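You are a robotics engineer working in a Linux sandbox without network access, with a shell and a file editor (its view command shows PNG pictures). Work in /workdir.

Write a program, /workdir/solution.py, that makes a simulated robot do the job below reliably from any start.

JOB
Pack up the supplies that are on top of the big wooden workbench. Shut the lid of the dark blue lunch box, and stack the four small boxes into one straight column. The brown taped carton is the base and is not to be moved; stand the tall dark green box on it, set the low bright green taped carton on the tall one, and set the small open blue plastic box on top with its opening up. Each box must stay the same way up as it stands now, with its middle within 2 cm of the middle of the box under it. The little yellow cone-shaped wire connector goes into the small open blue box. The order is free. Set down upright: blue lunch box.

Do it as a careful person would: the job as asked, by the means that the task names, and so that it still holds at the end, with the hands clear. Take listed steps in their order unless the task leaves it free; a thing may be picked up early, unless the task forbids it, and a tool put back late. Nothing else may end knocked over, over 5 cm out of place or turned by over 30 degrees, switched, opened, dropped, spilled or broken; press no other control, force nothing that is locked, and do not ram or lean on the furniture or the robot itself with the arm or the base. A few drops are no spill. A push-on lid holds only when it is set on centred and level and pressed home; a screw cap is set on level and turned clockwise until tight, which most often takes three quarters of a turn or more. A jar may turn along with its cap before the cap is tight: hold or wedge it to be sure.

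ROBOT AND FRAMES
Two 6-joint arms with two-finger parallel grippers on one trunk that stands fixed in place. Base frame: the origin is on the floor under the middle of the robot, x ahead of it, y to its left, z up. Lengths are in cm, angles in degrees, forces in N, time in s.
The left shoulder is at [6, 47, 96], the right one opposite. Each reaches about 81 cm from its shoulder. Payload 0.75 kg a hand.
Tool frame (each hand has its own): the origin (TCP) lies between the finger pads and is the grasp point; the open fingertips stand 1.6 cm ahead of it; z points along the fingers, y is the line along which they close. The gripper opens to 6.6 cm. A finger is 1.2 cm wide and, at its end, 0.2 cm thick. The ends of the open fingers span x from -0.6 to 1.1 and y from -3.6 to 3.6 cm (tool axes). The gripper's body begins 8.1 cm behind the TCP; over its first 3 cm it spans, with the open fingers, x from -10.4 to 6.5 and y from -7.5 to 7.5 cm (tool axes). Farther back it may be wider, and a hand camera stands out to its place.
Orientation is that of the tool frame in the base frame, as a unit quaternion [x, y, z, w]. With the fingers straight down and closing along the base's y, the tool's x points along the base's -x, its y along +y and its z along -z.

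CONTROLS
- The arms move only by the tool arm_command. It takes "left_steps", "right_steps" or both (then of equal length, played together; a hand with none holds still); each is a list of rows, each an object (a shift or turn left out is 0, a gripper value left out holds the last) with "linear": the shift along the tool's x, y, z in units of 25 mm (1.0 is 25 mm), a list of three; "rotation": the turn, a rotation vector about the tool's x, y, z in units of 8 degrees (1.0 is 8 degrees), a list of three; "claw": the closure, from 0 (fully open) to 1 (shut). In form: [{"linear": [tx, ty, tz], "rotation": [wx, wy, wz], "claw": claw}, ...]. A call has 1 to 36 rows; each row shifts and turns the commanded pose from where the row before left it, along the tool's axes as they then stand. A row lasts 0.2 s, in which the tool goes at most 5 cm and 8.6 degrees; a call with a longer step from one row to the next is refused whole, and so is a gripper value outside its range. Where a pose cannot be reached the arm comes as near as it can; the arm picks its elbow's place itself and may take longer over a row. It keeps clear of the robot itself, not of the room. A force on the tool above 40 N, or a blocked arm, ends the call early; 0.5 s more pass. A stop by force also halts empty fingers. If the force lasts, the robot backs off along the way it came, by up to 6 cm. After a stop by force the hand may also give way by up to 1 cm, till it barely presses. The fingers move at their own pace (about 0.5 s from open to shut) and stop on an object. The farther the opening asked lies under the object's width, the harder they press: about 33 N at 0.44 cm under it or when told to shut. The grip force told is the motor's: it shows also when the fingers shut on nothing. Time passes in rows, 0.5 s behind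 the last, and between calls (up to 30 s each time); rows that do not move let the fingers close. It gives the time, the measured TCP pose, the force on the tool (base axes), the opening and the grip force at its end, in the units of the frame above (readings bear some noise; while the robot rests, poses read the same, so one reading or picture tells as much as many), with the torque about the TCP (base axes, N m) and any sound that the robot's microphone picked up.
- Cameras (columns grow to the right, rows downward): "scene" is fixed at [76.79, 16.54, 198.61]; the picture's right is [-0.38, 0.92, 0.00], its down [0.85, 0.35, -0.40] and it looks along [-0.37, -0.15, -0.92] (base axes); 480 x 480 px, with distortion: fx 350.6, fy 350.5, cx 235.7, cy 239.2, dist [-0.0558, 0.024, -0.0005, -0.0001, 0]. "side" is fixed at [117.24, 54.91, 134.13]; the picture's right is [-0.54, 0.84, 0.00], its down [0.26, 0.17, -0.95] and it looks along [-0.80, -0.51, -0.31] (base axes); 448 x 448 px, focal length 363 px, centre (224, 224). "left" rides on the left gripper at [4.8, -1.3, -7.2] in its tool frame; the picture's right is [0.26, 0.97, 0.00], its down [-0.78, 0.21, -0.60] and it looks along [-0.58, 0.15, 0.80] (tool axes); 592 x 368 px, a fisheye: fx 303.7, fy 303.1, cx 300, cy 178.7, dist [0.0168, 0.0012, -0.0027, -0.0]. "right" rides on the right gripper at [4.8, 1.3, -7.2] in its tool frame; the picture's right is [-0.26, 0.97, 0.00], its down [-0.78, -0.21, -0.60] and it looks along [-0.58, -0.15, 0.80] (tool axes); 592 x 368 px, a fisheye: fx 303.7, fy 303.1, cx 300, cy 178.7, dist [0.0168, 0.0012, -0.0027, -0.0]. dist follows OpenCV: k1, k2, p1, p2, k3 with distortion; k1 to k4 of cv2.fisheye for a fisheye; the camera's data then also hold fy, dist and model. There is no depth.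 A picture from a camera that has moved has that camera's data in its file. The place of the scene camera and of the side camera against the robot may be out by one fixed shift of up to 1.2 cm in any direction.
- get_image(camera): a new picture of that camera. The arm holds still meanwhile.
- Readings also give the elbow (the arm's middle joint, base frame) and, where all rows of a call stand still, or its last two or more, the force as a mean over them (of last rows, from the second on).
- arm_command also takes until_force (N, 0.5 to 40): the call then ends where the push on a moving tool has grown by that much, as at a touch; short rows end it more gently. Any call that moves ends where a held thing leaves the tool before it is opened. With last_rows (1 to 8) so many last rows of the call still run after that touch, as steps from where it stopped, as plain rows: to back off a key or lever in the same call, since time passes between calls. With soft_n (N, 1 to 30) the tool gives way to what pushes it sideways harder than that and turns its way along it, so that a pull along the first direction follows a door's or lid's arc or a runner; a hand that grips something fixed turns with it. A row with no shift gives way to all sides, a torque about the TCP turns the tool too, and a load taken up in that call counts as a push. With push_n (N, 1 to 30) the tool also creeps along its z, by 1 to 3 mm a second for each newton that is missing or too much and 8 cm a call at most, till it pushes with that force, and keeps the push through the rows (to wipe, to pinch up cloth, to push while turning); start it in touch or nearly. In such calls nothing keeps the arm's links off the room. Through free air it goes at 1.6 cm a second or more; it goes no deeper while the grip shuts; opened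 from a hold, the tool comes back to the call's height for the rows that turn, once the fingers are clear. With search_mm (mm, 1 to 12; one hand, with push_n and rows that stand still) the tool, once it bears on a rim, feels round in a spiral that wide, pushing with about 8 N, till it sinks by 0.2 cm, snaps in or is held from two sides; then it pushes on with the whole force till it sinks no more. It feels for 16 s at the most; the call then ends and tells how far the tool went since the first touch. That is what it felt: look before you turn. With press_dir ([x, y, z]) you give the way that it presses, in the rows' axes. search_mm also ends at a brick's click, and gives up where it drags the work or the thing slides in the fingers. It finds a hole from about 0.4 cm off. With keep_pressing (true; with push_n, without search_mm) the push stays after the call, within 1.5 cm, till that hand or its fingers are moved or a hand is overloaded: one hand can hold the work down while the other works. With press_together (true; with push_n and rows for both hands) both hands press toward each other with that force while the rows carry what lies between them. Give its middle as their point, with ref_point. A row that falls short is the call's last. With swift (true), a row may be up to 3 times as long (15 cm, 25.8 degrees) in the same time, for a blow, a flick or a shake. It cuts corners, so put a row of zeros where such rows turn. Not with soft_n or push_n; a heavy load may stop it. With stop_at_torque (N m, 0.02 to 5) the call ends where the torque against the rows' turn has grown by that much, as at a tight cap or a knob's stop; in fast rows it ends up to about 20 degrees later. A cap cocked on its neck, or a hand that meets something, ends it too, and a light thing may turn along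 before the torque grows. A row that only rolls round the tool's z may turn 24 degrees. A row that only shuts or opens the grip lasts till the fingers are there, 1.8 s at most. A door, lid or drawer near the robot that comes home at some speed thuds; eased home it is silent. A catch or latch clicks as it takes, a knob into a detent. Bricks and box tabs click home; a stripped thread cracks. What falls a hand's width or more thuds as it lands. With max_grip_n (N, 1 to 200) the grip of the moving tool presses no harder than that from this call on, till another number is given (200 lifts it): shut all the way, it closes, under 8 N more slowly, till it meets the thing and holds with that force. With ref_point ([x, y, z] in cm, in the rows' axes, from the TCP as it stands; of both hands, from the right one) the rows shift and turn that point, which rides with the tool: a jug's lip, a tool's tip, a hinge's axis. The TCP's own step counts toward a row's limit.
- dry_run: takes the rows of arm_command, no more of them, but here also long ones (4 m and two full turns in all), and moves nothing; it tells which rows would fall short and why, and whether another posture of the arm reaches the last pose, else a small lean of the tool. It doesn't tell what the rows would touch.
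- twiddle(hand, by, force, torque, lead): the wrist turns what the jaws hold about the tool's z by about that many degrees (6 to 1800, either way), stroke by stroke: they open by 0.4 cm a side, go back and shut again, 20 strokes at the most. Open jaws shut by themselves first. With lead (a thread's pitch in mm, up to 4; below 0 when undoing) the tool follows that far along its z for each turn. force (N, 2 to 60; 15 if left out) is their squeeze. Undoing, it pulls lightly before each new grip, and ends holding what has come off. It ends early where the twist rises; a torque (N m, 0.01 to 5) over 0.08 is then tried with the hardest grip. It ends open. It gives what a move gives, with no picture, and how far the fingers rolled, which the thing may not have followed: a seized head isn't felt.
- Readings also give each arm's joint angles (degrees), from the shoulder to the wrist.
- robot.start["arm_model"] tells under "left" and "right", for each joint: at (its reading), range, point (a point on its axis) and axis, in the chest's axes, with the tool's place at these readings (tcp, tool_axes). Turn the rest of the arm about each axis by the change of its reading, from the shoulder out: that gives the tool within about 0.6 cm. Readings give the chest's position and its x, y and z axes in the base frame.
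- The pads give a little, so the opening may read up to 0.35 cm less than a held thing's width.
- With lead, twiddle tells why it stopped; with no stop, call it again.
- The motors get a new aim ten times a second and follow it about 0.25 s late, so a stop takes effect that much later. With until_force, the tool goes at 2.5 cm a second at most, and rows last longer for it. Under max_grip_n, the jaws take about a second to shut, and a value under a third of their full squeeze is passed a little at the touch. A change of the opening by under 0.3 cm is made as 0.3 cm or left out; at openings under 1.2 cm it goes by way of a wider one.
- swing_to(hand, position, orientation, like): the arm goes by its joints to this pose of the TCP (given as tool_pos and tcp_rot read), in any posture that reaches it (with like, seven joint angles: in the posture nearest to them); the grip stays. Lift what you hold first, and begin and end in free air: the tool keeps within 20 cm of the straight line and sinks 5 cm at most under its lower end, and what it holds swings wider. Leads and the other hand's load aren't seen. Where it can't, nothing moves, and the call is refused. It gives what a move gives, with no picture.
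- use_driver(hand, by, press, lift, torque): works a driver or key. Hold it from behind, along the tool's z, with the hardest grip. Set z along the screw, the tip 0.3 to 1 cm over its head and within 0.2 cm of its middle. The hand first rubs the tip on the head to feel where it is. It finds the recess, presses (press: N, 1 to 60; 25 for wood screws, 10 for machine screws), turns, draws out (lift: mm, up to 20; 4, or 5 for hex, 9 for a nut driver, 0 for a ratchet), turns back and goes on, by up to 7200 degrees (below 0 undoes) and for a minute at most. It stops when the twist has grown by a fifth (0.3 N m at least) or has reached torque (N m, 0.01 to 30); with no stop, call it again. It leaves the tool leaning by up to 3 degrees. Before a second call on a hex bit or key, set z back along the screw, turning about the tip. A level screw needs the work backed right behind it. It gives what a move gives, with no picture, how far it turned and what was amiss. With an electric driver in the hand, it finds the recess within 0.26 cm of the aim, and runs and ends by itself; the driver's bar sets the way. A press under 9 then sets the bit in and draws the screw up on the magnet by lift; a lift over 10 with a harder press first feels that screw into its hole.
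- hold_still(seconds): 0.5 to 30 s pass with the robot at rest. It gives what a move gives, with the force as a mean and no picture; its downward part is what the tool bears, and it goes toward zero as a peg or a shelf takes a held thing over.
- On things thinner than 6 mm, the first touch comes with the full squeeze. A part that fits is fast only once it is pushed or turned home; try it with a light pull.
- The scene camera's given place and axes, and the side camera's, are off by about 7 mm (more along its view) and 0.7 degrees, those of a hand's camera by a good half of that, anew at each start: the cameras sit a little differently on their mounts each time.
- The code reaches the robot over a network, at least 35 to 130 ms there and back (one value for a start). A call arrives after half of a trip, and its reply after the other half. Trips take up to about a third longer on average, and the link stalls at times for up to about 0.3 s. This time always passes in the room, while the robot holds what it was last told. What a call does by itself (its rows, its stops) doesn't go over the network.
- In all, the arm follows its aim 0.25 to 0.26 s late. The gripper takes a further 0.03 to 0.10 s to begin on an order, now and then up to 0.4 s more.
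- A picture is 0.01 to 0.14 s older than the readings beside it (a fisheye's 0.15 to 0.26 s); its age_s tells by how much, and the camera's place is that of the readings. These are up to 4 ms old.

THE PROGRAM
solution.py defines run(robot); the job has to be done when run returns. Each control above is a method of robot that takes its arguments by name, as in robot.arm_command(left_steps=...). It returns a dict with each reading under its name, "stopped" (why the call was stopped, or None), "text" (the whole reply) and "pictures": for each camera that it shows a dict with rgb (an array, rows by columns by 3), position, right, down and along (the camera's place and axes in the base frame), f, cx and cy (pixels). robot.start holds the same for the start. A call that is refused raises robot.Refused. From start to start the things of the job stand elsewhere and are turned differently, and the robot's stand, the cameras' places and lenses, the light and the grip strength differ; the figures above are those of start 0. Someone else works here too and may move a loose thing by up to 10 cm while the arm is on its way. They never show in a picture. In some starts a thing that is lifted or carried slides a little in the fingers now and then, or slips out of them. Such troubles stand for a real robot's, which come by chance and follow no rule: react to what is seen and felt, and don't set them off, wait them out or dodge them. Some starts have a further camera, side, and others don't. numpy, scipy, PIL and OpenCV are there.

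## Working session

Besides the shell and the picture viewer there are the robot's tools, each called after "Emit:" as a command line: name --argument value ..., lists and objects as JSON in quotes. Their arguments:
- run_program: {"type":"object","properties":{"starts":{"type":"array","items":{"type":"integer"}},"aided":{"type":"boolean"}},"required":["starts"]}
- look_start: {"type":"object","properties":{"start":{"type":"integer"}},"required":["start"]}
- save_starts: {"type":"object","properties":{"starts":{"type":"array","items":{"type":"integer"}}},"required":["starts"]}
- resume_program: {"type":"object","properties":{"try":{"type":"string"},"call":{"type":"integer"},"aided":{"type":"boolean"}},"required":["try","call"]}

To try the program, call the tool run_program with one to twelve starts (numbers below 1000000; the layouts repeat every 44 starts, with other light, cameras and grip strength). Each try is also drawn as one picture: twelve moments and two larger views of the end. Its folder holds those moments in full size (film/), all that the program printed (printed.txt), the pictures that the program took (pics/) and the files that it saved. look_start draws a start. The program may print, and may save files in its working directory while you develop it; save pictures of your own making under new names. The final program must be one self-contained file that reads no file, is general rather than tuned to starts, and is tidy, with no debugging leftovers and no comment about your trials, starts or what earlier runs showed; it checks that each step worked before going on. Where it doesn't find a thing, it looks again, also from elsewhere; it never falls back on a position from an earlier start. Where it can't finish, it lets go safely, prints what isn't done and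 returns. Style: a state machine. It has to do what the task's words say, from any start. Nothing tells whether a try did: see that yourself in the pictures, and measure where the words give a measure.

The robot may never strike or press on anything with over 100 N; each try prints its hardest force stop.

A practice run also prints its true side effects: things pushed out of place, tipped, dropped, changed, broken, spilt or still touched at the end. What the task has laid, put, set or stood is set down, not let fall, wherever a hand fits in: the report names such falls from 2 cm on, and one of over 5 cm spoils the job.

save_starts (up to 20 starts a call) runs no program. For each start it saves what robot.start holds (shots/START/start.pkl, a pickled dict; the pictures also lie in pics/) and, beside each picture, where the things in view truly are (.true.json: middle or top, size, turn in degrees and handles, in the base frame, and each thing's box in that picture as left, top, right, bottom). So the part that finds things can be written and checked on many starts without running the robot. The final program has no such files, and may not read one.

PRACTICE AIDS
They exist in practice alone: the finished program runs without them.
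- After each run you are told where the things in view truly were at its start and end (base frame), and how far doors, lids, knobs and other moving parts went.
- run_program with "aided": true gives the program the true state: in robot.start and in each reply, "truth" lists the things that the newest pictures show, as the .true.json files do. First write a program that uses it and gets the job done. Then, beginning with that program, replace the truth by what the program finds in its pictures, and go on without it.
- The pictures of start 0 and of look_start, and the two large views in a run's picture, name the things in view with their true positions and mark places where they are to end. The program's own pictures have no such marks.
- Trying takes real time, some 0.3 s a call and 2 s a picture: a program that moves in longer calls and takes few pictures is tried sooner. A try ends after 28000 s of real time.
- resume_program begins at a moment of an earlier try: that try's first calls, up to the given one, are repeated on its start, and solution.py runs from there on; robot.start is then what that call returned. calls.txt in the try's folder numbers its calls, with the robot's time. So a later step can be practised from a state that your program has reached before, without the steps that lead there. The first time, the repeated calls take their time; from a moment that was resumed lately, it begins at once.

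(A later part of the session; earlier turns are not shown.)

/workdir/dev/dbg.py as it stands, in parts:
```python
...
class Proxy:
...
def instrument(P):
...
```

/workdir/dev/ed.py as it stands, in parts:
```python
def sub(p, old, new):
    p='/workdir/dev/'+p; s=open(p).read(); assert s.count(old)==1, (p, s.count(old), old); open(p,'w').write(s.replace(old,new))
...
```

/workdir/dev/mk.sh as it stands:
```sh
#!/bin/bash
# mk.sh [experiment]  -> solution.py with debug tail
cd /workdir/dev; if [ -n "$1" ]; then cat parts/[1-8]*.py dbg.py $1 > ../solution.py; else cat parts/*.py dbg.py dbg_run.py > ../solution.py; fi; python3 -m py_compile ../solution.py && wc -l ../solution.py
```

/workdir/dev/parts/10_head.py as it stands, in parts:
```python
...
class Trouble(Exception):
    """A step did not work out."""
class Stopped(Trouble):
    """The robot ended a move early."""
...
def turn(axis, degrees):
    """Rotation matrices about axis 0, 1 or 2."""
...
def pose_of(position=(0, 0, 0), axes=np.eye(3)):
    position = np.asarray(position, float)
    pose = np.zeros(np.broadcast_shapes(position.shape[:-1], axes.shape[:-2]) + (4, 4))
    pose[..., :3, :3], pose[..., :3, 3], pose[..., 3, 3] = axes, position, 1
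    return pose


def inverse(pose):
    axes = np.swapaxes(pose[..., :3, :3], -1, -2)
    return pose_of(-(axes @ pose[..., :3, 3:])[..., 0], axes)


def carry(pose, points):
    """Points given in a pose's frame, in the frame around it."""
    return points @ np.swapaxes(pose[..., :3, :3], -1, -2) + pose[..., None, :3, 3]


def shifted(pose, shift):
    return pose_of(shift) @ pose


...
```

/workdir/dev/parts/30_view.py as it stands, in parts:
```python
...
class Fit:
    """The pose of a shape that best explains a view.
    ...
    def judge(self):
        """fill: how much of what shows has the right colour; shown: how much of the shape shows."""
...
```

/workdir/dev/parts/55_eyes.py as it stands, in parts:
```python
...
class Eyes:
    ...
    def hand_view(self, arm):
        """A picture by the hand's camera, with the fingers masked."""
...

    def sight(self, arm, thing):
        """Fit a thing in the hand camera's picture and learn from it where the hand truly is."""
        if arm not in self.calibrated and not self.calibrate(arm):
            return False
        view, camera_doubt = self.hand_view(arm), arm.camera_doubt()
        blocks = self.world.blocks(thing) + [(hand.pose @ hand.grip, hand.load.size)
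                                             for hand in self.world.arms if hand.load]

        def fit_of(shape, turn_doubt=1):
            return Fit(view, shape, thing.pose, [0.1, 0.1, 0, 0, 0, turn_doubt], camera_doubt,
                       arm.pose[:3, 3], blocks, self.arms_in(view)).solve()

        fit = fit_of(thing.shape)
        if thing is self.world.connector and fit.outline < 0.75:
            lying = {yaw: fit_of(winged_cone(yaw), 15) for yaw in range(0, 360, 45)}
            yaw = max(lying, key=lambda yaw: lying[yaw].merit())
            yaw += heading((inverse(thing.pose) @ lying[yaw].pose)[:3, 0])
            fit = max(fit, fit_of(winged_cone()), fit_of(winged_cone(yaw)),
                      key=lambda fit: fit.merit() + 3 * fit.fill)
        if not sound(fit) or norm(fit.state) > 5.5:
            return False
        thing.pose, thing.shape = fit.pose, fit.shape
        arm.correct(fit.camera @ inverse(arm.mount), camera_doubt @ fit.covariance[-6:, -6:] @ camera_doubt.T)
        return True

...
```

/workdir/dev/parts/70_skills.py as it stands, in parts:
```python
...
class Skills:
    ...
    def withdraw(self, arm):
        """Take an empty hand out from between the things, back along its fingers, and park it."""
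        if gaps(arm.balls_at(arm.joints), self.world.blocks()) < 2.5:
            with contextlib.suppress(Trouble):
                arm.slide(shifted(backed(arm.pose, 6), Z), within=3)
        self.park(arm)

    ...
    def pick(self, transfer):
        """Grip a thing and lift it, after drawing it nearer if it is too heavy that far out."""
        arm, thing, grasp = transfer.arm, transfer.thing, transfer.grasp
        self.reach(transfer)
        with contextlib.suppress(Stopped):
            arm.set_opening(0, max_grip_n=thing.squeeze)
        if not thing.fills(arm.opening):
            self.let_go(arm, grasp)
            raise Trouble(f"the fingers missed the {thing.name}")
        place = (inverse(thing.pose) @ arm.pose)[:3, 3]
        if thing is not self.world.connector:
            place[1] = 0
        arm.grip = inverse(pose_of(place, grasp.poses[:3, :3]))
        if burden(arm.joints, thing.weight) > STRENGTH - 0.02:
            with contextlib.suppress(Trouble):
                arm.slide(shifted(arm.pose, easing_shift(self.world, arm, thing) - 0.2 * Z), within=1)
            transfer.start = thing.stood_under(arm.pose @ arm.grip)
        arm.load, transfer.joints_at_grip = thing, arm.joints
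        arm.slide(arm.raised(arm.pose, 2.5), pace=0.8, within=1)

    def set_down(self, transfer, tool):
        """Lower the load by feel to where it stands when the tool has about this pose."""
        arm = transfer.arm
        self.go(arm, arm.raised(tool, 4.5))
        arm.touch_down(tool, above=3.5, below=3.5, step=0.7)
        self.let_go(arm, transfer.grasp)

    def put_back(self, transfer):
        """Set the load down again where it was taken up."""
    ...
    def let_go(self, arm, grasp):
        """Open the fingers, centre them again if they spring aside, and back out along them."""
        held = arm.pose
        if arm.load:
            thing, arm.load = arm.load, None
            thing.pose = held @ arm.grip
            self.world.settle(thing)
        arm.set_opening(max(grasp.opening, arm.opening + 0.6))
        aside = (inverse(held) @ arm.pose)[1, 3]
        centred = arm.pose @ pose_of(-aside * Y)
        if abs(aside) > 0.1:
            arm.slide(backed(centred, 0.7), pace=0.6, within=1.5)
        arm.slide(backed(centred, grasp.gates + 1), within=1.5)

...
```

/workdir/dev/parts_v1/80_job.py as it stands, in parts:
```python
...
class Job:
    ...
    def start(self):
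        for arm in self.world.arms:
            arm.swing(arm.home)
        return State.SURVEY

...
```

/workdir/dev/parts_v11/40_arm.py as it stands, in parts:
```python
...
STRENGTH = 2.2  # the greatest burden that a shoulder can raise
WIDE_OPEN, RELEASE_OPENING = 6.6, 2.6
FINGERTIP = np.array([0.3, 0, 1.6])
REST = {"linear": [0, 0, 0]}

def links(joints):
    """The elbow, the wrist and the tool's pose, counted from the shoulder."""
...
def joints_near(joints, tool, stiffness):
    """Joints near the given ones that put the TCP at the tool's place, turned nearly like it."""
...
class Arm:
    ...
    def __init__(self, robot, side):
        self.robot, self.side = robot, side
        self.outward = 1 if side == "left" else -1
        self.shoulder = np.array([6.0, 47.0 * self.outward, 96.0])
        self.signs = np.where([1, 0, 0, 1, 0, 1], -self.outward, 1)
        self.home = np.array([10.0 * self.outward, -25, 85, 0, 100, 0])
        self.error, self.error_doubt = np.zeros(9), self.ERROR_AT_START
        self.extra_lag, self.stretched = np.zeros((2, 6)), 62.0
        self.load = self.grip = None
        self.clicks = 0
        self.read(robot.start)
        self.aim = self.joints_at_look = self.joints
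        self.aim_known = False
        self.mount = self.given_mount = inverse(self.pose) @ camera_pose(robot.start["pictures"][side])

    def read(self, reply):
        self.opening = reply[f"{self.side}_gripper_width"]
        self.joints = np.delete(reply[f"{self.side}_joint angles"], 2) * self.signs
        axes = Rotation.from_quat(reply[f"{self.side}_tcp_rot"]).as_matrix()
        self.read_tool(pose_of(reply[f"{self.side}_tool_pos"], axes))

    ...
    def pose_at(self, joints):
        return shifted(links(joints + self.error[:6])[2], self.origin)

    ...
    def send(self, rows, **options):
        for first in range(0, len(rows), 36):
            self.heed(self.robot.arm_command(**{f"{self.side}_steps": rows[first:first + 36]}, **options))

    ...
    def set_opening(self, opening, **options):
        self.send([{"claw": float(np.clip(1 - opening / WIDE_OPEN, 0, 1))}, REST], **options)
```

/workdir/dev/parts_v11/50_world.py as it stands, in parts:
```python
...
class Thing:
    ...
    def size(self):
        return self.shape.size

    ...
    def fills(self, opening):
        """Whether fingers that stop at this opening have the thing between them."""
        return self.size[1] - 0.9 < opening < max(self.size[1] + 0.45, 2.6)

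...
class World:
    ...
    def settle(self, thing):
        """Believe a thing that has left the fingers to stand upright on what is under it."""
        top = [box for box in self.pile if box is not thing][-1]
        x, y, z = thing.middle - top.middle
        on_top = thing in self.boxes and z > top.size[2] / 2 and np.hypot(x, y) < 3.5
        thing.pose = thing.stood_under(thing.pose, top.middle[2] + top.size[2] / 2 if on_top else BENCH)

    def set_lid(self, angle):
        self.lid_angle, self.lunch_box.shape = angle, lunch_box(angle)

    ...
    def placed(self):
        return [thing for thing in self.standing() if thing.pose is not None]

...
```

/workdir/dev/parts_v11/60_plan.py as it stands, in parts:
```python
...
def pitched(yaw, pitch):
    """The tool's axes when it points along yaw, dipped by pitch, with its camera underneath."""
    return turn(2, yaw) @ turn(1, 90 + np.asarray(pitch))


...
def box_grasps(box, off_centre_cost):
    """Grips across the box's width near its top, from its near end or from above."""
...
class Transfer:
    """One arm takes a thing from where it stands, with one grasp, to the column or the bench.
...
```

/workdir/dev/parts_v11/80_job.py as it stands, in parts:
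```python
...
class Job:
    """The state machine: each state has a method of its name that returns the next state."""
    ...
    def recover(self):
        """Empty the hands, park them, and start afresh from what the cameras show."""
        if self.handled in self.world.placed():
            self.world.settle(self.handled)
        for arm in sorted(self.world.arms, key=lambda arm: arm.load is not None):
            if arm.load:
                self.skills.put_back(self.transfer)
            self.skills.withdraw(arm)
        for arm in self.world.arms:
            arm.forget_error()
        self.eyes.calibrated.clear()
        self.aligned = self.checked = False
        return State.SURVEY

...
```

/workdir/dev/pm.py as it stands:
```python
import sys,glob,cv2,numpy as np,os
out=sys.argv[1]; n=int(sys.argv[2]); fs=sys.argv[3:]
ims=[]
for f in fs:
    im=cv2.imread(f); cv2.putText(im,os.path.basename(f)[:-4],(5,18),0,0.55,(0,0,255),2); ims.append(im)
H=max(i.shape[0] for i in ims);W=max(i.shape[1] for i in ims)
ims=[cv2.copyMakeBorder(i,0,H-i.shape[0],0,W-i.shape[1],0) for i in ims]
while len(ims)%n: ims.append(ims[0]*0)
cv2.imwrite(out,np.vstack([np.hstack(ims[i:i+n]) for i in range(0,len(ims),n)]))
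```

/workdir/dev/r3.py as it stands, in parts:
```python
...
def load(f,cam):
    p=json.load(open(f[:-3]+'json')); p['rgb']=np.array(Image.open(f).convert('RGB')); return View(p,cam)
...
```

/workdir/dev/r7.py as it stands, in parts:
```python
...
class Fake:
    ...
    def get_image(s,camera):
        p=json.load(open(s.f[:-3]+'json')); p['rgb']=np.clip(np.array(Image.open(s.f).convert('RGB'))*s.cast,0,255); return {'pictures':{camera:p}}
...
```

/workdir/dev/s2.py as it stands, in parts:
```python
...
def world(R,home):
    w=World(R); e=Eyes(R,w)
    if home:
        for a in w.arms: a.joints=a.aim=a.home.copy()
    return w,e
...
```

View /workdir/dev/m1.png

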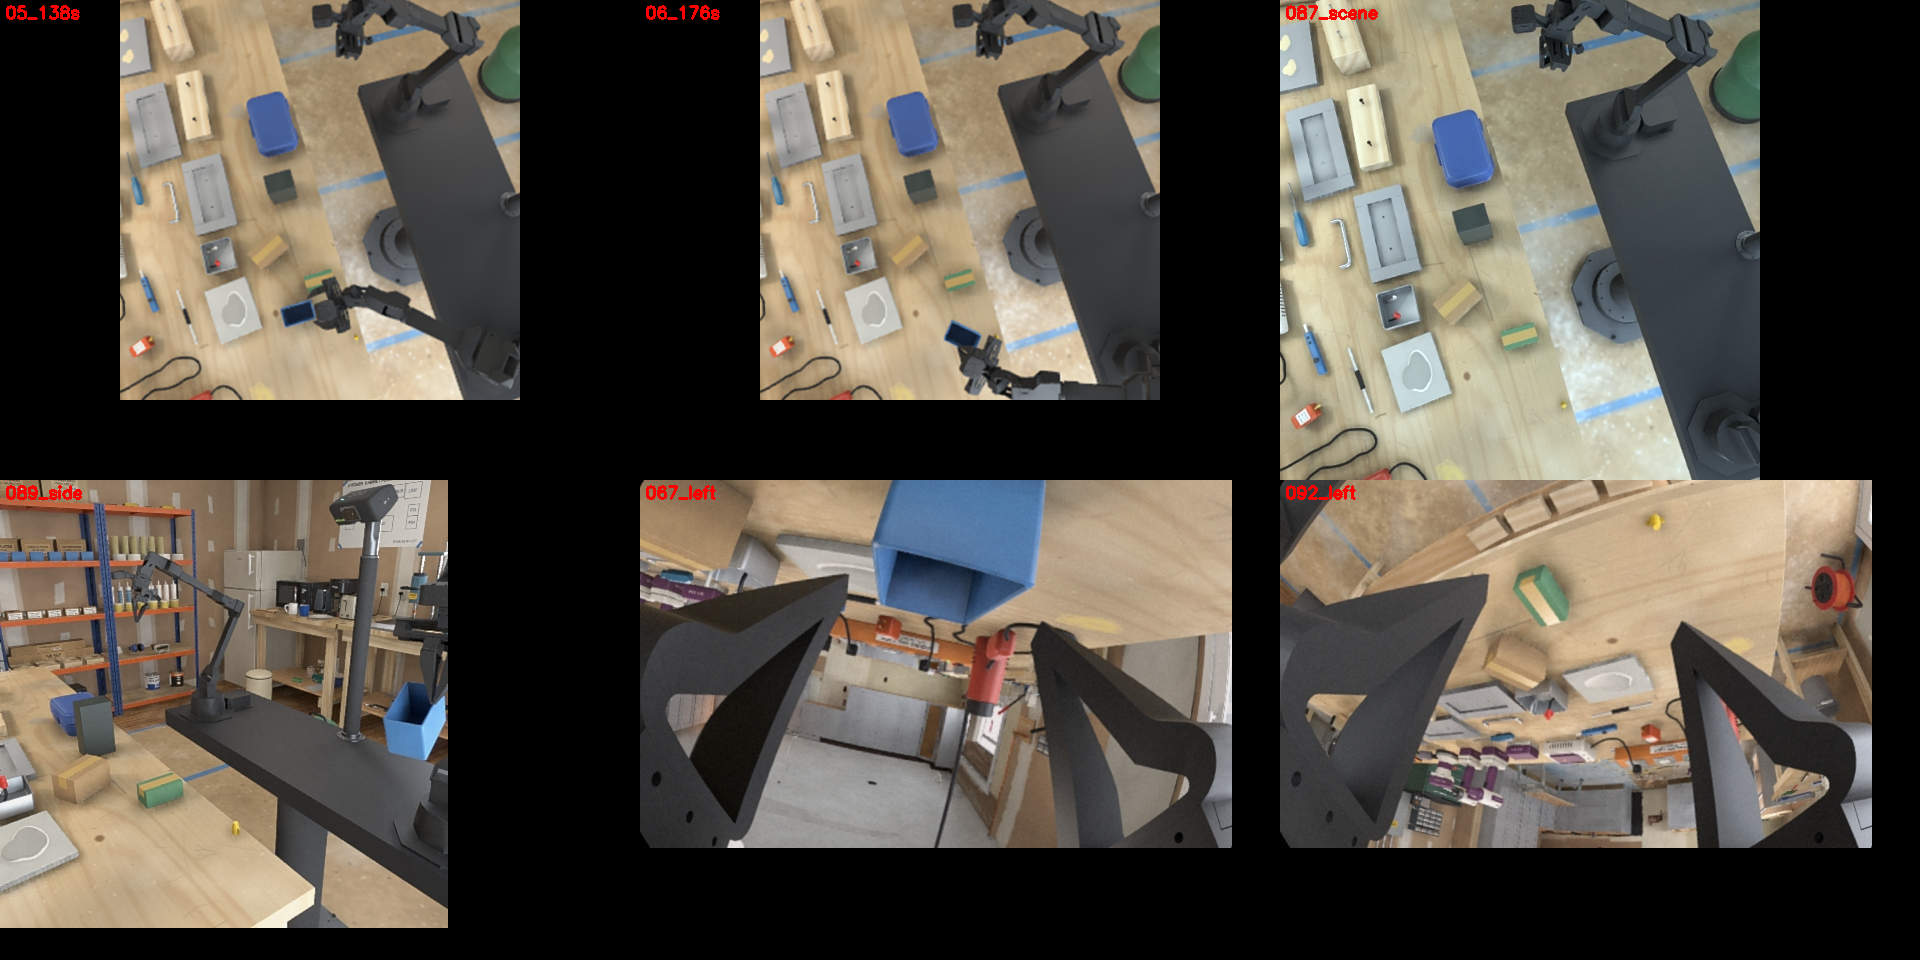

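```bash
cd /workdir; cat > solution.py <<'EOF'
def run(robot):
    print(robot.start["text"])
    for cam in ("left", "side", "scene"):
        robot.get_image(camera=cam)
    r = robot.hold_still(seconds=1)
    print(r["text"])
EOF
grep -n "fills" dev/parts/*.py; cat dev/dbg.py | head -80
```

```text
dev/parts/40_arm.py:244:        if self.load and not self.load.fills(self.opening):
dev/parts/50_world.py:21:    def fills(self, opening):
dev/parts/70_skills.py:128:        if not thing.fills(arm.opening):


# ---- debug tail
import pickle, time, traceback
np.set_printoptions(linewidth=200, suppress=True, precision=2)
NAMES = {'brown carton': 'box of cabinet screws', 'tall dark green box': 'screw box', 'bright green carton': 'box of brads',
         'open blue box': 'wall box', 'wire connector': 'wire connector', 'lunch box': 'lunch box'}
LOG = open('log.txt', 'w')
def log(*a): print(*a, file=LOG, flush=True)
class Proxy:
    def __init__(s, robot): s.r = robot; s.start = robot.start; s.Refused = robot.Refused; s.n = 0; s.calls = [('start', {}, robot.start)]; s.truth = {}; s.seen(robot.start); s.pic = 0
    def seen(s, o):
        for t in o.get('truth', []) or []:
            if t['centre'][0] < 78 or t['name'] != 'wire connector': s.truth[t['name']] = t
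    def __getattr__(s, n):
        def f(**k):
            o = getattr(s.r, n)(**k); s.n += 1; s.seen(o)
            if n != 'get_image':
                h = k.get('hand') or ('left' if 'left_steps' in k else 'right')
                extra = [l for l in o['text'].split('\n') if not l.startswith(('stops so far', 'stopped in', 'left_', 'right_', 'chest', 'time_s', 'left joints', 'right joints', 'truth'))]
                log('  #%d t%.0f %s %s' % (s.n, o['time_s'], h[0], len(k.get(h + '_steps', [])) or n), np.array(o[h + '_tool_pos']), 'q', np.delete(o[h + '_joint angles'], 2).round().astype(int),
                    'F', np.round(o[h + '_ft_force']).astype(int), 'w', o[h + '_gripper_width'], o[h + '_finger_force'], {a: b for a, b in k.items() if n == 'arm_command' and 'steps' not in a} or '', o['stopped'] or '', str(extra)[:300] if extra else '')
            else: s.pic += 1; log('  #%d pic %s' % (s.n, k['camera']))
            return o
        return f
FITS = []
def drawfit(im, f, col=(255, 0, 255)):
    rel = f.relative(f.state); eye = inverse(rel)[:3, 3]
    for e in f.shape.edges:
        m, h = e.middle, e.half
        if max((eye - m) @ a for a in e.faces) > 0:
            uv = f.view.pixels(carry(rel, m + np.linspace(-1, 1, 9)[:, None] * h))
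            if np.abs(uv).max() < 3000: cv2.polylines(im, [(uv * 8).astype(np.int32)], False, col, 1, cv2.LINE_AA, 3)
def instrument(P):
    import copy
    def wrapm(cls, name, after=None, before=None):
        old = getattr(cls, name)
        def new(self, *a, **k):
            if before: before(self, *a, **k)
            r = old(self, *a, **k)
            if after: after(self, r, *a, **k)
            return r
        setattr(cls, name, new)
    def init_after(f, r, *a, **k): f.made = (P.n, f.view.pose.copy(), f.view.open.copy() if f.view.fisheye else None)
    wrapm(Fit, '__init__', init_after)
    def polish_after(f, r, *a, **k):
        if not f.view.fisheye: return
        im = getattr(f.view, 'im', None)
        if im is None: im = f.view.im = (f.view.rgb * (0.7 + 0.3 * f.view.open[..., None])).astype(np.uint8); f.view.k = 0
        drawfit(im, f, (255, 0, 255) if sound(f) else (255, 0, 0)); f.view.k += 1
        txt = '#%d f%.2f s%.2f o%.2f x%.1f' % (P.n, f.fill, f.shown, f.outline, norm(f.state))
        cv2.putText(im, txt, (3, 368 - 16 * f.view.k + 10), 0, 0.5, (0, 0, 0), 3); cv2.putText(im, txt, (3, 368 - 16 * f.view.k + 10), 0, 0.5, (255, 255, 0), 1)
        cv2.imwrite('fit%03d.jpg' % P.n, im[..., ::-1])
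        log('    fit', f.shape.size, txt, 'pose', f.pose[:3, 3], 'yaw%.1f lean%.1f' % (heading(f.pose[:3, 0]), lean(f.pose)), 'cam', (f.state @ f.doubt.T)[6:])
        if DUMP: pickle.dump(dict(rgb=f.view.rgb.astype(np.uint8), view={k: getattr(f.view, k) for k in ('focal', 'centre', 'fisheye', 'distortion')}, pose=f.made[1], open=f.made[2] > .5, size=f.shape.size, guess=f.guess, doubt=f.doubt, pivot=f.pivot, blocks=f.blocks, balls=f.balls, state=f.state), open('fit%03d_%d.pkl' % (P.n, f.view.k), 'wb'))
    wrapm(Eyes, 'calibrate', lambda e, r, arm: log('    == calibrated', arm.side, r)); wrapm(Fit, 'solve', lambda f, r: polish_after(r, r))
    def follow_after(arm, r, path, *a, **k): log('    follow miss', between(arm.pose_at(path[-1]), arm.pose), 'dq', arm.joints - path[-1], 'moved', (path[-1] - path[0]).round(1))
    wrapm(Arm, 'follow', follow_after)
    wrapm(Eyes, 'hand_view', lambda e, r, arm: log('    crept', between(arm.pose_at(arm.j0), arm.pose)), lambda e, arm: setattr(arm, 'j0', arm.joints))
    def tr(name):
        t = P.truth.get(NAMES[name]); return '' if not t else 'truth %s yaw %s tilt %s' % (t['centre'], t.get('yaw'), t.get('tilt'))
    def survey_after(e, r, *a, **k):
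        for t in a[1]: log('    survey', t.name, None if t.pose is None else (t.middle, round(float(heading(t.pose[:3, 0])))), tr(t.name))
        log('    missing', [t.name for t in r])
    wrapm(Eyes, 'survey', survey_after)
    def spilt_after(e, r, view):
        box = e.world.open_box; mouth = grid(*[cells(l - 1, 0.2) for l in box.size[:2]], [box.size[2] / 2]); red, green, blue = view.sample(view.rgb, view.pixels(carry(inverse(view.pose) @ box.pose, mouth))[None])[0].T
        log('    == holds', r, 'count', (blue < 0.9 * green - 1).sum(), 'ray', box.middle - view.pose[:3, 3], tr('wire connector'), tr('open blue box'))
        cv2.imwrite('peek%03d.png' % P.n, view.rgb.astype(np.uint8)[..., ::-1])
    wrapm(Eyes, 'holds_connector', spilt_after)
    wrapm(Skills, 'measure_pile', lambda s, r: [log('    == pile', b.name, s.world.offset(b), tr(b.name)) for b in s.world.pile[1:]])
    wrapm(Eyes, 'sight', lambda e, r, arm, thing, *a, **k: log('    sight', arm.side, thing.name, 'OK' if r else 'FAIL', 'err', arm.error, 'rel', (inverse(thing.pose) @ arm.pose)[:3, 3], tr(thing.name)))
    wrapm(Eyes, 'sight', lambda e, r, arm, thing: arm.load and log('    == held rel', (arm.pose @ arm.grip)[:3, 3] - thing.middle, 'true', P.truth.get(NAMES[arm.load.name]) and np.array(P.truth[NAMES[arm.load.name]]['centre']) - P.truth[NAMES[thing.name]]['centre']))
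    wrapm(Skills, 'enter', before=lambda s, arm, thing, g, tol, **k: arm.load and log('    == drop', 'tips', carry(g.poses, FINGERTIP[None])[0], 'tilt %.1f' % (180 - lean(g.poses)), 'gate', g.gates))
    def enter_after(s, r, arm, thing, *a, **k):
        if arm.load:
            P.get_image(camera=arm.side); log('    == in: believed', (arm.pose @ arm.grip)[:3, 3] - thing.middle, 'tips', carry(inverse(thing.pose) @ arm.pose, FINGERTIP[None])[0], tr('wire connector'), tr(thing.name))
    wrapm(Skills, 'enter', enter_after)
    def tdesc(s, t): log('==', t.arm.side, t.thing.name, 'pitch %.0f' % np.degrees(np.arcsin(-t.grasp.poses[2, 2])), t.grasp.poses[:3, 3], 'gate %.1f' % t.grasp.gates, None if t.place is None else (t.place[:3, 3], round(float(heading(t.place[:3, 0])))), t.support and t.support.name)
    wrapm(Skills, 'reach', before=tdesc)
```

Emit:
resume_program --try "068_start287" --call 66

```text
start 287: the program ran to its end; ended at 178 s after 4 calls; force stops 0; side effects: wall box is still touched; picture: runs/069_start287/film.png
truly, at the start (base frame, cm): lunch box lid middle [42.8, -49.0, 101.0], turned to 105.0 degrees (shut 0.0, open 105.0); screw box middle [56.7, -25.3, 97.5], turned 0.0 degrees; box of cabinet screws middle [66.2, -7.7, 93.0], turned 27.0 degrees; box of brads middle [53.2, 5.9, 92.0], turned 0.0 degrees; wall box middle [62.2, 13.5, 93.5], turned 0.0 degrees; wire connector middle [47.1, 25.9, 91.2], turned -93.0 degrees
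truly, at the end (base frame, cm): lunch box lid middle [54.3, -49.0, 96.7], turned to -0.0 degrees (shut 0.0, open 105.0); screw box middle [56.7, -25.3, 97.5], turned 0.0 degrees; box of cabinet screws middle [66.2, -7.7, 93.0], turned 27.0 degrees; box of brads middle [53.2, 5.9, 92.0], turned 0.0 degrees; wall box middle [56.9, 21.6, 98.2], turned -42.0 degrees; wire connector middle [47.1, 25.9, 91.2], turned -93.0 degrees; drywall patch middle [82.0, 7.0, 90.6], turned -85.0 degrees; lunch box middle [54.0, -49.0, 92.2], turned 90.0 degrees; wire connector middle [82.0, -7.9, 97.3], turned -90.0 degrees; junction box middle [82.0, -10.5, 93.1], turned -90.0 degrees
truly, parts that move: lunch box lid turns from 0 (shut) to 105 (open) degrees: 105 at the start, -0 to 105 on the way, -0 at the end; heat gun switch turns from 0 (shut) to 50 (open) degrees: -0 at the start, -0 to -0 on the way, -0 at the end
time_s: 175.7
left_tool_pos: [58.38, 24.34, 103.2]
left_tcp_rot: [0.337, 0.852, -0.162, 0.366]
left_ft_force: [19.4, -6.4, 0.1]
left_mean force: [20.4, -6.85, -0.42]
left_moment: [-0.11, -0.33, 0.19]
left_gripper_width: 0.22
left_finger_force: 17.2
left_joint angles: [16.1, 17.0, 0.0, 84.9, 34.1, 40.0, -46.1]
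left_elbow: [19.89, 43.0, 122.9]
right_tool_pos: [30.86, -51.38, 121.82]
right_tcp_rot: [0.087, 0.981, -0.013, 0.172]
right_ft_force: [1.8, 0.5, 3.8]
right_mean force: [1.97, -0.35, 4.75]
right_moment: [0.03, 0.31, 0.01]
right_gripper_width: 0.0
right_finger_force: 25.4
right_joint angles: [-10.3, -25.5, 0.0, 85.6, 0.3, 100.1, -0.1]
right_elbow: [-1.39, -45.71, 125.61]
left joints allow a turn about the tool's z of: [130.0, -220.0]
chest position: [-0.0, -0.01, 95.99]
chest axes: [[1.0, 0.0, 0.0], [0.0, 1.0, 0.0], [0.0, 0.0, 1.0]]
time_s: 177.8
left_tool_pos: [58.34, 24.37, 103.2]
left_tcp_rot: [0.338, 0.852, -0.163, 0.366]
left_ft_force: [18.0, -6.1, -1.6]
left_mean force: [18.34, -6.18, -1.29]
left_moment: [-0.1, -0.31, 0.16]
left_gripper_width: 0.22
left_finger_force: 17.6
left_joint angles: [16.1, 16.9, 0.0, 85.0, 34.1, 40.0, -46.1]
left_elbow: [19.9, 43.01, 123.01]
right_tool_pos: [30.86, -51.38, 121.81]
right_tcp_rot: [0.087, 0.981, -0.013, 0.172]
right_ft_force: [1.6, 0.1, 3.6]
right_mean force: [1.79, 0.03, 3.78]
right_moment: [0.03, 0.23, 0.01]
right_gripper_width: 0.0
right_finger_force: 26.7
right_joint angles: [-10.3, -25.6, 0.0, 85.7, 0.3, 100.0, -0.1]
right_elbow: [-1.39, -45.71, 125.61]
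chest position: [-0.0, -0.01, 95.99]
chest axes: [[1.0, 0.0, 0.0], [0.0, 1.0, 0.0], [0.0, 0.0, 1.0]]
```

```bash
cd /workdir; cp dev/final_v6.py solution.py; ls runs/069_start287/pics; cd dev; python3 pm.py /workdir/dev/m1.png 3 $(ls ../runs/069_start287/pics/*.png | tail -3)
```

```text
087_left.json
087_left.png
088_side.json
088_side.png
089_scene.json
089_scene.png
```

View /workdir/dev/m1.png

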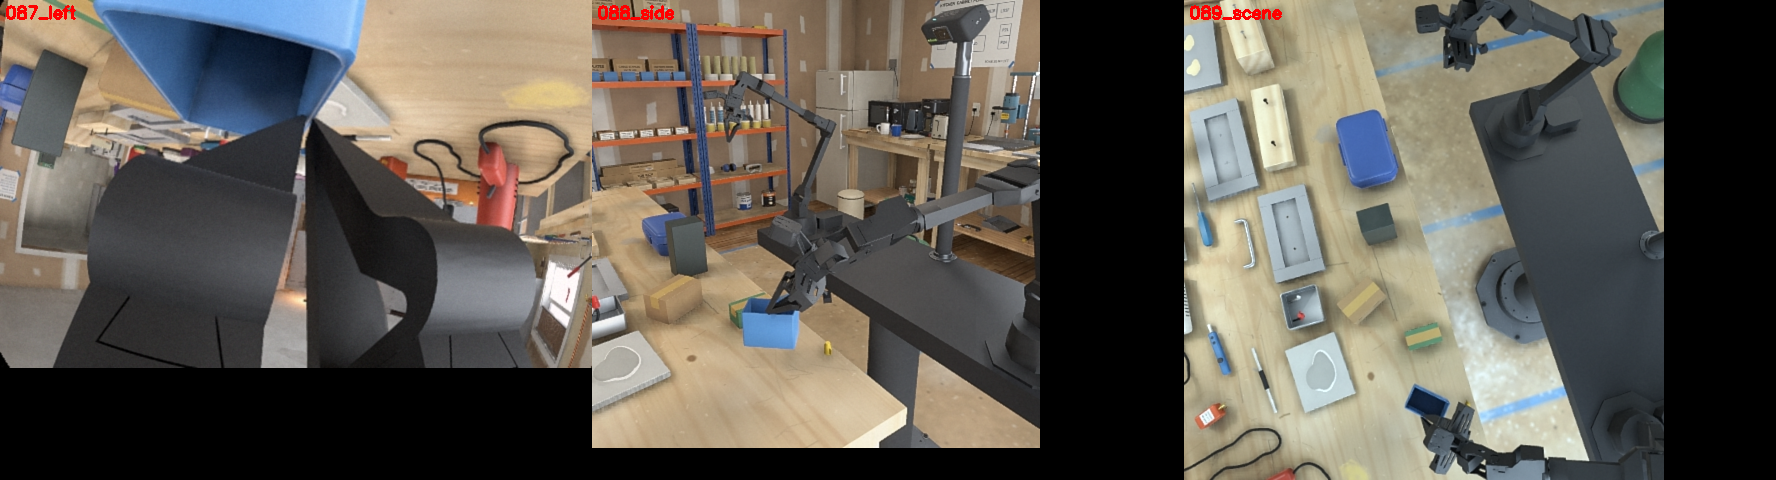

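```bash
cd /workdir; cat runs/06[0-3]*/log.txt runs/05[5-9]*/log.txt 2>/dev/null | grep -oP " w \S+ \S+" | awk '$2<0.9 {print $2}' | sort -n | uniq -c | head -30; echo; grep -h -B3 "slipped" runs/0[456]*/log.txt | grep -P "^  #" | grep -oP " w .*" | cut -c1-170 | tail -40; sed -n 225,262p dev/parts/40_arm.py; sed -n 80,140p dev/dbg.py | cut -c1-220; cat dev/dbg_run.py
```

```text
    897 0.0
     10 0.01
     45 0.02
     49 0.03
     20 0.04
     29 0.05
     43 0.06
     46 0.07
     11 0.08
     12 0.09
      1 0.11
      1 0.33
      1 0.75
      1 0.88

 w 0.75 0.2  stopped in row 9 (left hand): the held thing left the tool; the commanded pose is now the measured one 
 w 4.9 15.1   
 w 4.9 16.2   
 w 0.11 0.1  stopped in row 8 (left hand): the held thing left the tool; the commanded pose is now the measured one 
 w 4.91 17.9   
 w 4.98 0.2   
 w 2.68 0.0  stopped (left hand): the held thing left the tool; the commanded pose is now the measured one ['stopped (left hand): the held thing left the tool; the comman
 w 5.88 21.3   
 w 5.88 21.1   
 w 3.45 0.2  stopped (right hand): the held thing left the tool; the commanded pose is now the measured one ['stopped (right hand): the held thing left the tool; the comm
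 w 2.05 9.9   
 w 2.05 10.0   
 w 0.0 0.0  stopped in row 22 (left hand): the held thing left the tool; the commanded pose is now the measured one 
 w 0.0 0.1  stopped in row 8 (left hand): the held thing left the tool; the commanded pose is now the measured one 
 w 4.92 17.0 {'max_grip_n': 20}  
 w 1.98 0.0  stopped in row 11 (left hand): the held thing left the tool; the commanded pose is now the measured one 
 w 4.92 16.5 {'max_grip_n': 20}  
 w 0.0 22.5  stopped in row 10 (left hand): the held thing left the tool; the commanded pose is now the measured one 
        steps = np.max([norm(np.diff(tools[:, :3, 3], axis=0)) / pace,
                        norm(np.diff(aims, axis=0)) / min(1.5 * pace + 1, 5.5),
                        np.abs(np.diff(aims[:, 1:], axis=0).sum(-1)) / 6], axis=0)
        done = np.r_[0, np.cumsum(steps + 1e-6)]
        count = int(np.ceil(done[-1])) + 2
        speeds = np.minimum(1, 0.45 * np.minimum(np.arange(count, 0, -1), np.arange(count) + 1))
        marks = np.r_[0, np.cumsum(speeds)] * done[-1] / speeds.sum()
        tools = links(resampled(aims, done, marks))[2]
        moves = [between(np.eye(4), move) for move in inverse(tools[:-1]) @ tools[1:]]
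        return [{"linear": (move[:3] / 2.5).tolist(), "rotation": (move[3:] / 8).tolist()}
                for move in moves]

    def heed(self, reply):
        """Take in the reply to a move, and raise what went wrong in it."""
        self.read(reply)
        self.clicks += "click" in reply["text"]
        stopped = reply["stopped"] or "out of reach" in reply["text"] and "short of its aim"
        if stopped:
            self.aim, self.aim_known = self.joints, False
        if self.load and not self.load.fills(self.opening):
            lost, self.load = self.load, None
            lost.pose = self.pose @ self.grip
            raise Trouble(f"the {lost.name} slipped out of the fingers")
        if stopped:
            raise Stopped(f"the {self.side} arm stopped: {stopped}")

    def send(self, rows, **options):
        for first in range(0, len(rows), 36):
            self.heed(self.robot.arm_command(**{f"{self.side}_steps": rows[first:first + 36]}, **options))

    def glide(self, aims, pace):
        self.aim = aims[-1]
        self.send(self.rows_along(aims, pace) + [REST] * 2)

    def swing(self, aim, pace=0.5):
        """Go by the joints, which also settles where the command stands; by rows if that is refused."""
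        tool = shifted(links(aim)[2], self.shoulder)
        try:
    wrapm(Skills, 'reach', before=tdesc)
    W = {}
    def g_after(e, now, w, box, prior):
        ref = e.world.under(box); a, b = P.truth.get(NAMES[box.name]), P.truth.get(NAMES[ref.name])
        ray = now[:3, 3] - (w.pose @ w.mount)[:3, 3]; h = ray * [1, 1, 0] / norm(ray[:2]); B = np.array([h, np.cross(Z, h), Z])
        er = None if not a or not b else [B @ ((p[:3, 3] - ref.middle) - (np.array(a['centre']) - b['centre'])) for p in (prior, W['seen'], now)]
        log('    watch', 'off', e.world.offset(box) + now[:3, 3] - box.middle, 'lean %.1f' % lean(now), 'd%.0f el%.0f' % (norm(ray), -np.degrees(np.arcsin(ray[2] / norm(ray)))), *([] if er is None else ['ERR prior', er[0
    wrapm(Eyes, 'measure', lambda e, r, *a: W.update(seen=r)); wrapm(Eyes, 'gauge', g_after)
    wrapm(Arm, 'touch_down', lambda arm, r, goal, *a, **k: log('    == touched at %.1f above goal' % (arm.pose[2, 3] - goal[2, 3]), a))
    for st in State:
        if hasattr(Job, st.name.lower()): wrapm(Job, st.name.lower(), before=lambda j, n=st.name: log('=====', n, 'cpu %.0f' % time.process_time()))
    oldinit = Trouble.__init__
    def ti(s, *a): oldinit(s, *a); log('!!!!', *a)
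    Trouble.__init__ = ti
    return wrapm
DUMP = True
def run(robot):
    P = Proxy(robot); instrument(P)
    try: Job(P).run()
    except Exception: log(traceback.format_exc()); print(traceback.format_exc()[-700:])
```

```bash
cd /workdir/dev; cp -r parts parts_v12; cat > t1.py <<'EOF'
from ed import *
sub('parts/40_arm.py', '''WIDE_OPEN, RELEASE_OPENING = 6.6, 2.6
''', '''WIDE_OPEN, RELEASE_OPENING = 6.6, 2.6
SHUT = 0.14  # the most that fingers read when they have shut on nothing
''')
sub('parts/40_arm.py', '''        self.load = self.grip = None
''', '''        self.load = self.grip = None
        self.by_edge = False
''')
sub('parts/40_arm.py', '''        if self.load and not self.load.fills(self.opening):
            lost, self.load = self.load, None
            lost.pose = self.pose @ self.grip
            raise Trouble(f"the {lost.name} slipped out of the fingers")
        if stopped:
            raise Stopped(f"the {self.side} arm stopped: {stopped}")
''', '''        if self.load and not (self.opening > SHUT if self.by_edge else self.load.fills(self.opening)):
            raise Trouble(self.feel_for_load())
        if stopped:
            raise Stopped(f"the {self.side} arm stopped: {stopped}")

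    def feel_for_load(self):
        """Let the fingers close after a slip, as they may catch an edge; what became of the load."""
        self.read(self.robot.hold_still(seconds=1.5))
        thing, self.by_edge = self.load, self.opening > SHUT
        if self.by_edge:
            return f"the {thing.name} has slipped and hangs by an edge"
        self.load, thing.pose = None, self.pose @ self.grip
        return f"the {thing.name} slipped out of the fingers"
''')
sub('parts/55_eyes.py', '''    def sight(self, arm, thing):
''', '''    def grip_on_wall(self, arm, grasp):
        """How the open box sits in fingers that have slipped from a grasp to the rim of one wall."""
        box, view = arm.load, self.hand_view(arm)
        to_rim = box.size[2] / 2 - 0.5 - carry(grasp.poses, FINGERTIP[None])[0, 2]
        grips = [inverse(shifted(grasp.poses, (0, side * box.size[1] / 2, to_rim))) for side in (-1, 1)]
        return max(grips, key=lambda grip: Fit(view, box.shape, arm.pose @ grip, np.zeros(6)).judge().fill)

    def sight(self, arm, thing):
''')
sub('parts/70_skills.py', '''        arm.load, transfer.joints_at_grip = thing, arm.joints
''', '''        arm.load, arm.by_edge, transfer.joints_at_grip = thing, False, arm.joints
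''')
sub('parts/70_skills.py', '''        if arm.load:
            self.set_down(transfer, arm.pose_at(transfer.joints_at_grip))
            transfer.thing.pose = transfer.start
''', '''        tool = arm.pose_at(transfer.joints_at_grip)
        if arm.by_edge and arm.load is self.world.open_box:
            arm.grip = self.eyes.grip_on_wall(arm, transfer.grasp)
            tool = tool @ inverse(arm.grip @ transfer.grasp.poses)
        if arm.load:
            self.set_down(transfer, tool)
            transfer.thing.pose = transfer.start
''')
sub('parts/70_skills.py', '''        arm.set_opening(max(grasp.opening, arm.opening + 0.6))
''', '''        arm.set_opening(np.clip(grasp.opening, arm.opening + 0.6, arm.opening + RELEASE_OPENING))
''')
sub('parts/80_job.py', '''        if self.handled in self.world.placed():
            self.world.settle(self.handled)
        for arm in sorted(self.world.arms, key=lambda arm: arm.load is not None):
            if arm.load:
                self.skills.put_back(self.transfer)
            self.skills.withdraw(arm)
''', '''        for arm in sorted(self.world.arms, key=lambda arm: arm.load is not None):
            if arm.load:
                self.skills.put_back(self.transfer)
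            if self.handled in self.world.placed():
                self.world.settle(self.handled)
            self.skills.withdraw(arm)
''')
EOF
python3 t1.py; sed -i "s/h = k.get('hand') or ('left' if 'left_steps' in k else 'right')/h = k.get('hand') or ('right' if 'right_steps' in k else 'left')/" dbg.py; ./mk.sh; cat lg.sh
```

```text
2388 ../solution.py
#!/bin/bash
# compact log of a run
grep "==\|!!!\|watch\|FAIL\|click\|max_grip\|Error\|stopped" /workdir/runs/$1/log.txt | grep -v "PLAN\|SURVEY\|== place\|===== PICK\|^  #.*stopped in" | cut -c1-${2:-200}
```

Emit:
run_program --starts '[287]'

```text
start 287: the program ran to its end; ended at 720 s after 394 calls; force stops 16, the hardest at 40 N; side effects: none; picture: runs/070_start287/film.png
truly, at the start (base frame, cm): lunch box lid middle [42.8, -49.0, 101.0], turned to 105.0 degrees (shut 0.0, open 105.0); screw box middle [56.7, -25.3, 97.5], turned 0.0 degrees; box of cabinet screws middle [66.2, -7.7, 93.0], turned 27.0 degrees; box of brads middle [53.2, 5.9, 92.0], turned 0.0 degrees; wall box middle [62.2, 13.5, 93.5], turned 0.0 degrees; wire connector middle [47.1, 25.9, 91.2], turned -93.0 degrees
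truly, at the end (base frame, cm): lunch box lid middle [54.2, -49.0, 96.7], turned to -0.0 degrees (shut 0.0, open 105.0); screw box middle [66.1, -7.7, 103.5], turned 19.0 degrees; box of cabinet screws middle [66.2, -7.7, 93.0], turned 27.0 degrees; box of brads middle [66.2, -7.8, 113.0], turned 34.0 degrees; wall box middle [65.9, -7.7, 118.5], turned -146.0 degrees; wire connector middle [65.2, -7.0, 116.6], turned 102.0 degrees; lunch box middle [54.0, -49.0, 92.2], turned 90.0 degrees
truly, parts that move: lunch box lid turns from 0 (shut) to 105 (open) degrees: 105 at the start, -0 to 105 on the way, -0 at the end; hanging cleat first screw slides from 0 (shut) to 18 (open) mm: 0 at the start, 0 to 0 on the way, 0 at the end; voltage pen power button slides from 0 (shut) to 3 (open) mm: -0 at the start, -0 to -0 on the way, -0 at the end
The job is done.
```

```bash
cd /workdir/dev; ./lg.sh 070_start287 170 | sed -n 1,22p; grep -n "SET_ASIDE" ../runs/070_start287/log.txt | head -1; awk '/== left open blue box/{f=1} f{print; n++} n>62{exit}' ../runs/070_start287/log.txt | grep -P "^  #|sight|=====" | cut -c1-190 | tail -28
```

```text
===== ALIGN cpu 6
  #8 t25 l 2 [ 38.3   16.58 112.66] q [43 -4 87  0 64  0] F [2 0 6] w 0.03 0.0 {'max_grip_n': 10}  
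    == calibrated left False
    sight left bright green carton FAIL err [0. 0. 0. 0. 0. 0. 0. 0. 0.] rel [-13.55  12.74  20.64] 
  #13 t38 l 2 [ 34.66   9.99 112.87] q [ 61   6  76 -22  75  43] F [-5  9 -6] w 0.0 25.9 {'max_grip_n': 10}  
    == calibrated left True
  #21 t58 r 2 [ 36.96 -29.63 117.47] q [ 35 -14  86 -11  83  24] F [-4 -2 -4] w 0.1 0.1 {'max_grip_n': 10}  
    == calibrated right True
===== LID cpu 14
  #27 t70 r 2 [ 30.88 -51.27 122.32] q [-10 -25  84   0 101   0] F [ 1 -2 -7] w 0.0 25.7 {'max_grip_n': 10}  
    == touched at 0.7 above goal ()
  #34 t92 r swing_to [ 58.76 -48.89  99.33] q [-2 23 72 -2 68 -5] F [7 0 8] w 0.0 26.0   ['heard: click']
== left open blue box pitch 40 [-0.  0.  2.] gate 6.9 (array([49.58, 15.  , 93.5 ]), -105) None
  #49 t136 l 2 [63.08 14.68 94.73] q [ 38  42  61 -42  46  60] F [-15  11   1] w 5.63 13.0 {'max_grip_n': 15}  
===== SET_ASIDE cpu 34
    == touched at -0.1 above goal ()
== left wire connector pitch 90 [-0.3  0.   0.8] gate 5.0 None None
  #85 t218 l 2 [47.09 26.26 92.31] q [ 26  26  80   2  77 144] F [0 0 7] w 1.22 11.5 {'max_grip_n': 10}  
===== STOW cpu 42
    == held rel [-1.45  0.12  9.57] true None
    == drop tips [ 0.   0.  -0.1] tilt 7.5 gate 5.4
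    == held rel [-0.85  0.52  7.44] true None
117:===== SET_ASIDE cpu 34
  #48 t134 l 2 [62.96 14.74 94.71] q [ 38  41  61 -42  46  60] F [-20  14  -1] w 6.59 0.0   
  #49 t136 l 2 [63.08 14.68 94.73] q [ 38  42  61 -42  46  60] F [-15  11   1] w 5.63 13.0 {'max_grip_n': 15}  
  #50 t138 l 11 [63.07 14.76 97.11] q [ 38  41  58 -39  50  57] F [  0   0 -10] w 5.63 12.5   
===== SET_ASIDE cpu 34
  #51 t141 l swing_to [63.1  14.73 97.29] q [ 38  40  58 -39  50  56] F [-2  2 -3] w 5.63 12.2   
  #52 t141 l swing_to [63.2  14.69 97.13] q [ 38  40  58 -38  49  55] F [ 24 -22   0] w 5.63 12.5   
  #53 t142 l swing_to [63.48 14.67 97.18] q [ 37  40  58 -36  47  51] F [ 25 -20   0] w 5.63 12.4   
  #54 t143 l swing_to [63.69 14.73 97.23] q [ 36  39  60 -35  44  48] F [ 26 -20   0] w 5.63 12.8   
  #55 t144 l swing_to [63.83 14.71 97.28] q [ 35  39  61 -32  42  44] F [ 24 -18  -2] w 5.63 12.9   
  #56 t145 l swing_to [64.02 14.8  97.39] q [ 34  38  61 -29  40  40] F [ 24 -18  -1] w 5.63 12.9   
  #57 t146 l swing_to [64.   14.87 97.36] q [ 34  38  62 -28  39  38] F [ 24 -19  -1] w 5.63 12.3   
  #58 t154 l 36 [59.73 23.06 98.84] q [ 14  25  83  49  43 -68] F [11 -4  0] w 5.63 12.8   
  #59 t158 l 17 [52.01 17.63 99.96] q [ 16  36  62  51  84 -95] F [-24   6  -4] w 5.63 12.4   
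  #60 t159 l swing_to [ 51.64  17.65 100.  ] q [ 16  37  61  51  86 -96] F [-24   7  -5] w 5.63 12.4   
  #61 t160 l 2 [ 51.62  17.65 100.02] q [ 16  37  61  51  87 -96] F [-24   6  -5] w 5.63 12.3   
  #62 t162 l 8 [51.71 17.71 98.59] q [ 16  37  63  51  85 -98] F [ 5 -2  7] w 5.63 12.8   
  #63 t164 l 6 [51.76 17.74 97.92] q [ 16  37  64  51  84 -98] F [ 6 -1  6] w 5.63 12.7   
  #64 t166 l 6 [51.7  17.76 97.12] q [ 16  38  64  51  84 -99] F [ 6 -2  6] w 5.63 12.6   
  #65 t168 l 6 [51.72 17.76 96.5 ] q [  16   38   65   52   83 -100] F [ 5 -2  6] w 5.63 12.7   
  #66 t170 l 6 [51.79 17.63 95.94] q [  16   39   66   52   82 -101] F [13 -2  9] w 5.63 12.5   
  #67 t171 l 6 [51.86 17.5  95.89] q [  16   39   66   53   82 -102] F [16 -2 13] w 5.63 12.0   
  #68 t174 l 8 [51.86 17.48 95.8 ] q [  16   38   67   54   81 -103] F [13 -1 16] w 5.63 13.0   
  #69 t176 l 2 [51.87 17.46 95.78] q [  16   39   67   54   81 -103] F [ 4 -2  1] w 6.59 0.0   
  #70 t180 l 16 [ 53.41  23.44 100.72] q [   9   36   60   52   91 -101] F [-3 -1 -8] w 6.59 0.1   
===== SURVEY cpu 35
  #71 t180 l swing_to [ 53.34  23.5  100.93] q [   9   36   61   52   91 -101] F [29 -5  2] w 6.59 0.0   
  #72 t182 l swing_to [ 53.03  25.17 102.56] q [  8  33  62  49  92 -95] F [25 -5  2] w 6.59 0.0   
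  #73 t188 l 27 [ 31.14  51.4  122.09] q [-10 -25  85   0 100   0] F [10  1 12] w 6.59 0.0   
```

```bash
cd /workdir/dev; cat > t2.py <<'EOF'
def run(robot):
    P = Proxy(robot); instrument(P)
    P.start = {**robot.start, "pictures": {c: robot.get_image(camera=c)["pictures"][c] for c in ("left", "right", "scene")}}
    job = Job(P); w = job.world; arm = w.arms[0]
    w.set_lid(0); w.latched = True; w.front = 45.5
    for t, p, yaw in ((w.tall_box, (56.7, -25.3, 97.5), 0), (w.base, (66.2, -7.7, 93), 27), (w.low_box, (53.2, 5.9, 92), 0), (w.open_box, (62.2, 13.5, 93.5), 0), (w.connector, (47.1, 25.9, 91.2), 0), (w.lunch_box, (54, -49, 92.15), 0)):
        t.pose = pose_of(p, turn(2, yaw))
    gs = box_grasps(w.open_box, 0.4); g = gs[int(np.argmin(np.abs(gs.poses - pose_of((0, 0, 2), pitched(0, 40))).sum((1, 2))))]
    jg = joints_near(np.array([38, 42, 61, -42, 46, 60.]) * arm.signs, shifted(pose_of((63.08, 14.68, 94.73), links(np.array([38, 42, 61, -42, 46, 60.]) * arm.signs)[2][:3, :3]), -arm.shoulder), 0.5)
    arm.error[6:] = (w.open_box.pose @ g.poses)[:3, 3] - arm.pose_at(jg)[:3, 3]
    job.transfer = Transfer(0, arm, w.open_box, w.open_box.pose, g, joints_at_grip=jg)
    arm.load, arm.grip = w.open_box, inverse(g.poses)
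    try: arm.send([REST] * 2)
    except Trouble as t: print(t)
    try:
        job.recover(); print(arm.grip[:3, 3], inverse(arm.grip)[:3, 3]); P.get_image(camera='scene'); P.get_image(camera='side')
        if FULL: job.run()
    except Exception: print(traceback.format_exc()[-900:])
FULL = False
EOF
./mk.sh t2.py
```

```text
2403 ../solution.py
```

Emit:
resume_program --try "068_start287" --call 66

```text
start 287: the program ran to its end; ended at 216 s after 23 calls; force stops 0; side effects: none; picture: runs/071_start287/film.png
truly, at the start (base frame, cm): lunch box lid middle [42.8, -49.0, 101.0], turned to 105.0 degrees (shut 0.0, open 105.0); screw box middle [56.7, -25.3, 97.5], turned 0.0 degrees; box of cabinet screws middle [66.2, -7.7, 93.0], turned 27.0 degrees; box of brads middle [53.2, 5.9, 92.0], turned 0.0 degrees; wall box middle [62.2, 13.5, 93.5], turned 0.0 degrees; wire connector middle [47.1, 25.9, 91.2], turned -93.0 degrees
truly, at the end (base frame, cm): lunch box lid middle [54.3, -49.0, 96.7], turned to -0.0 degrees (shut 0.0, open 105.0); screw box middle [56.7, -25.3, 97.5], turned 0.0 degrees; box of cabinet screws middle [66.2, -7.7, 93.0], turned 27.0 degrees; box of brads middle [53.2, 5.9, 92.0], turned 0.0 degrees; wall box middle [63.5, 13.6, 93.5], turned 0.0 degrees; wire connector middle [47.1, 25.9, 91.2], turned -93.0 degrees; lunch box middle [54.0, -49.0, 92.2], turned 90.0 degrees
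truly, parts that move: lunch box lid turns from 0 (shut) to 105 (open) degrees: 105 at the start, -0 to 105 on the way, -0 at the end; heat gun switch turns from 0 (shut) to 50 (open) degrees: -0 at the start, -0 to -0 on the way, -0 at the end
the open blue box has slipped and hangs by an edge
[ 3.26 -2.85  2.74] [0.   2.85 4.26]
```

```bash
cd /workdir/dev; cat parts/*.py > ../solution.py; python3 -m py_compile ../solution.py; awk 'length>110' ../solution.py | wc -l; cp ../solution.py final_v7.py; diff final_v6.py final_v7.py | grep -c '^[<>]'
```

```text
0
38
```

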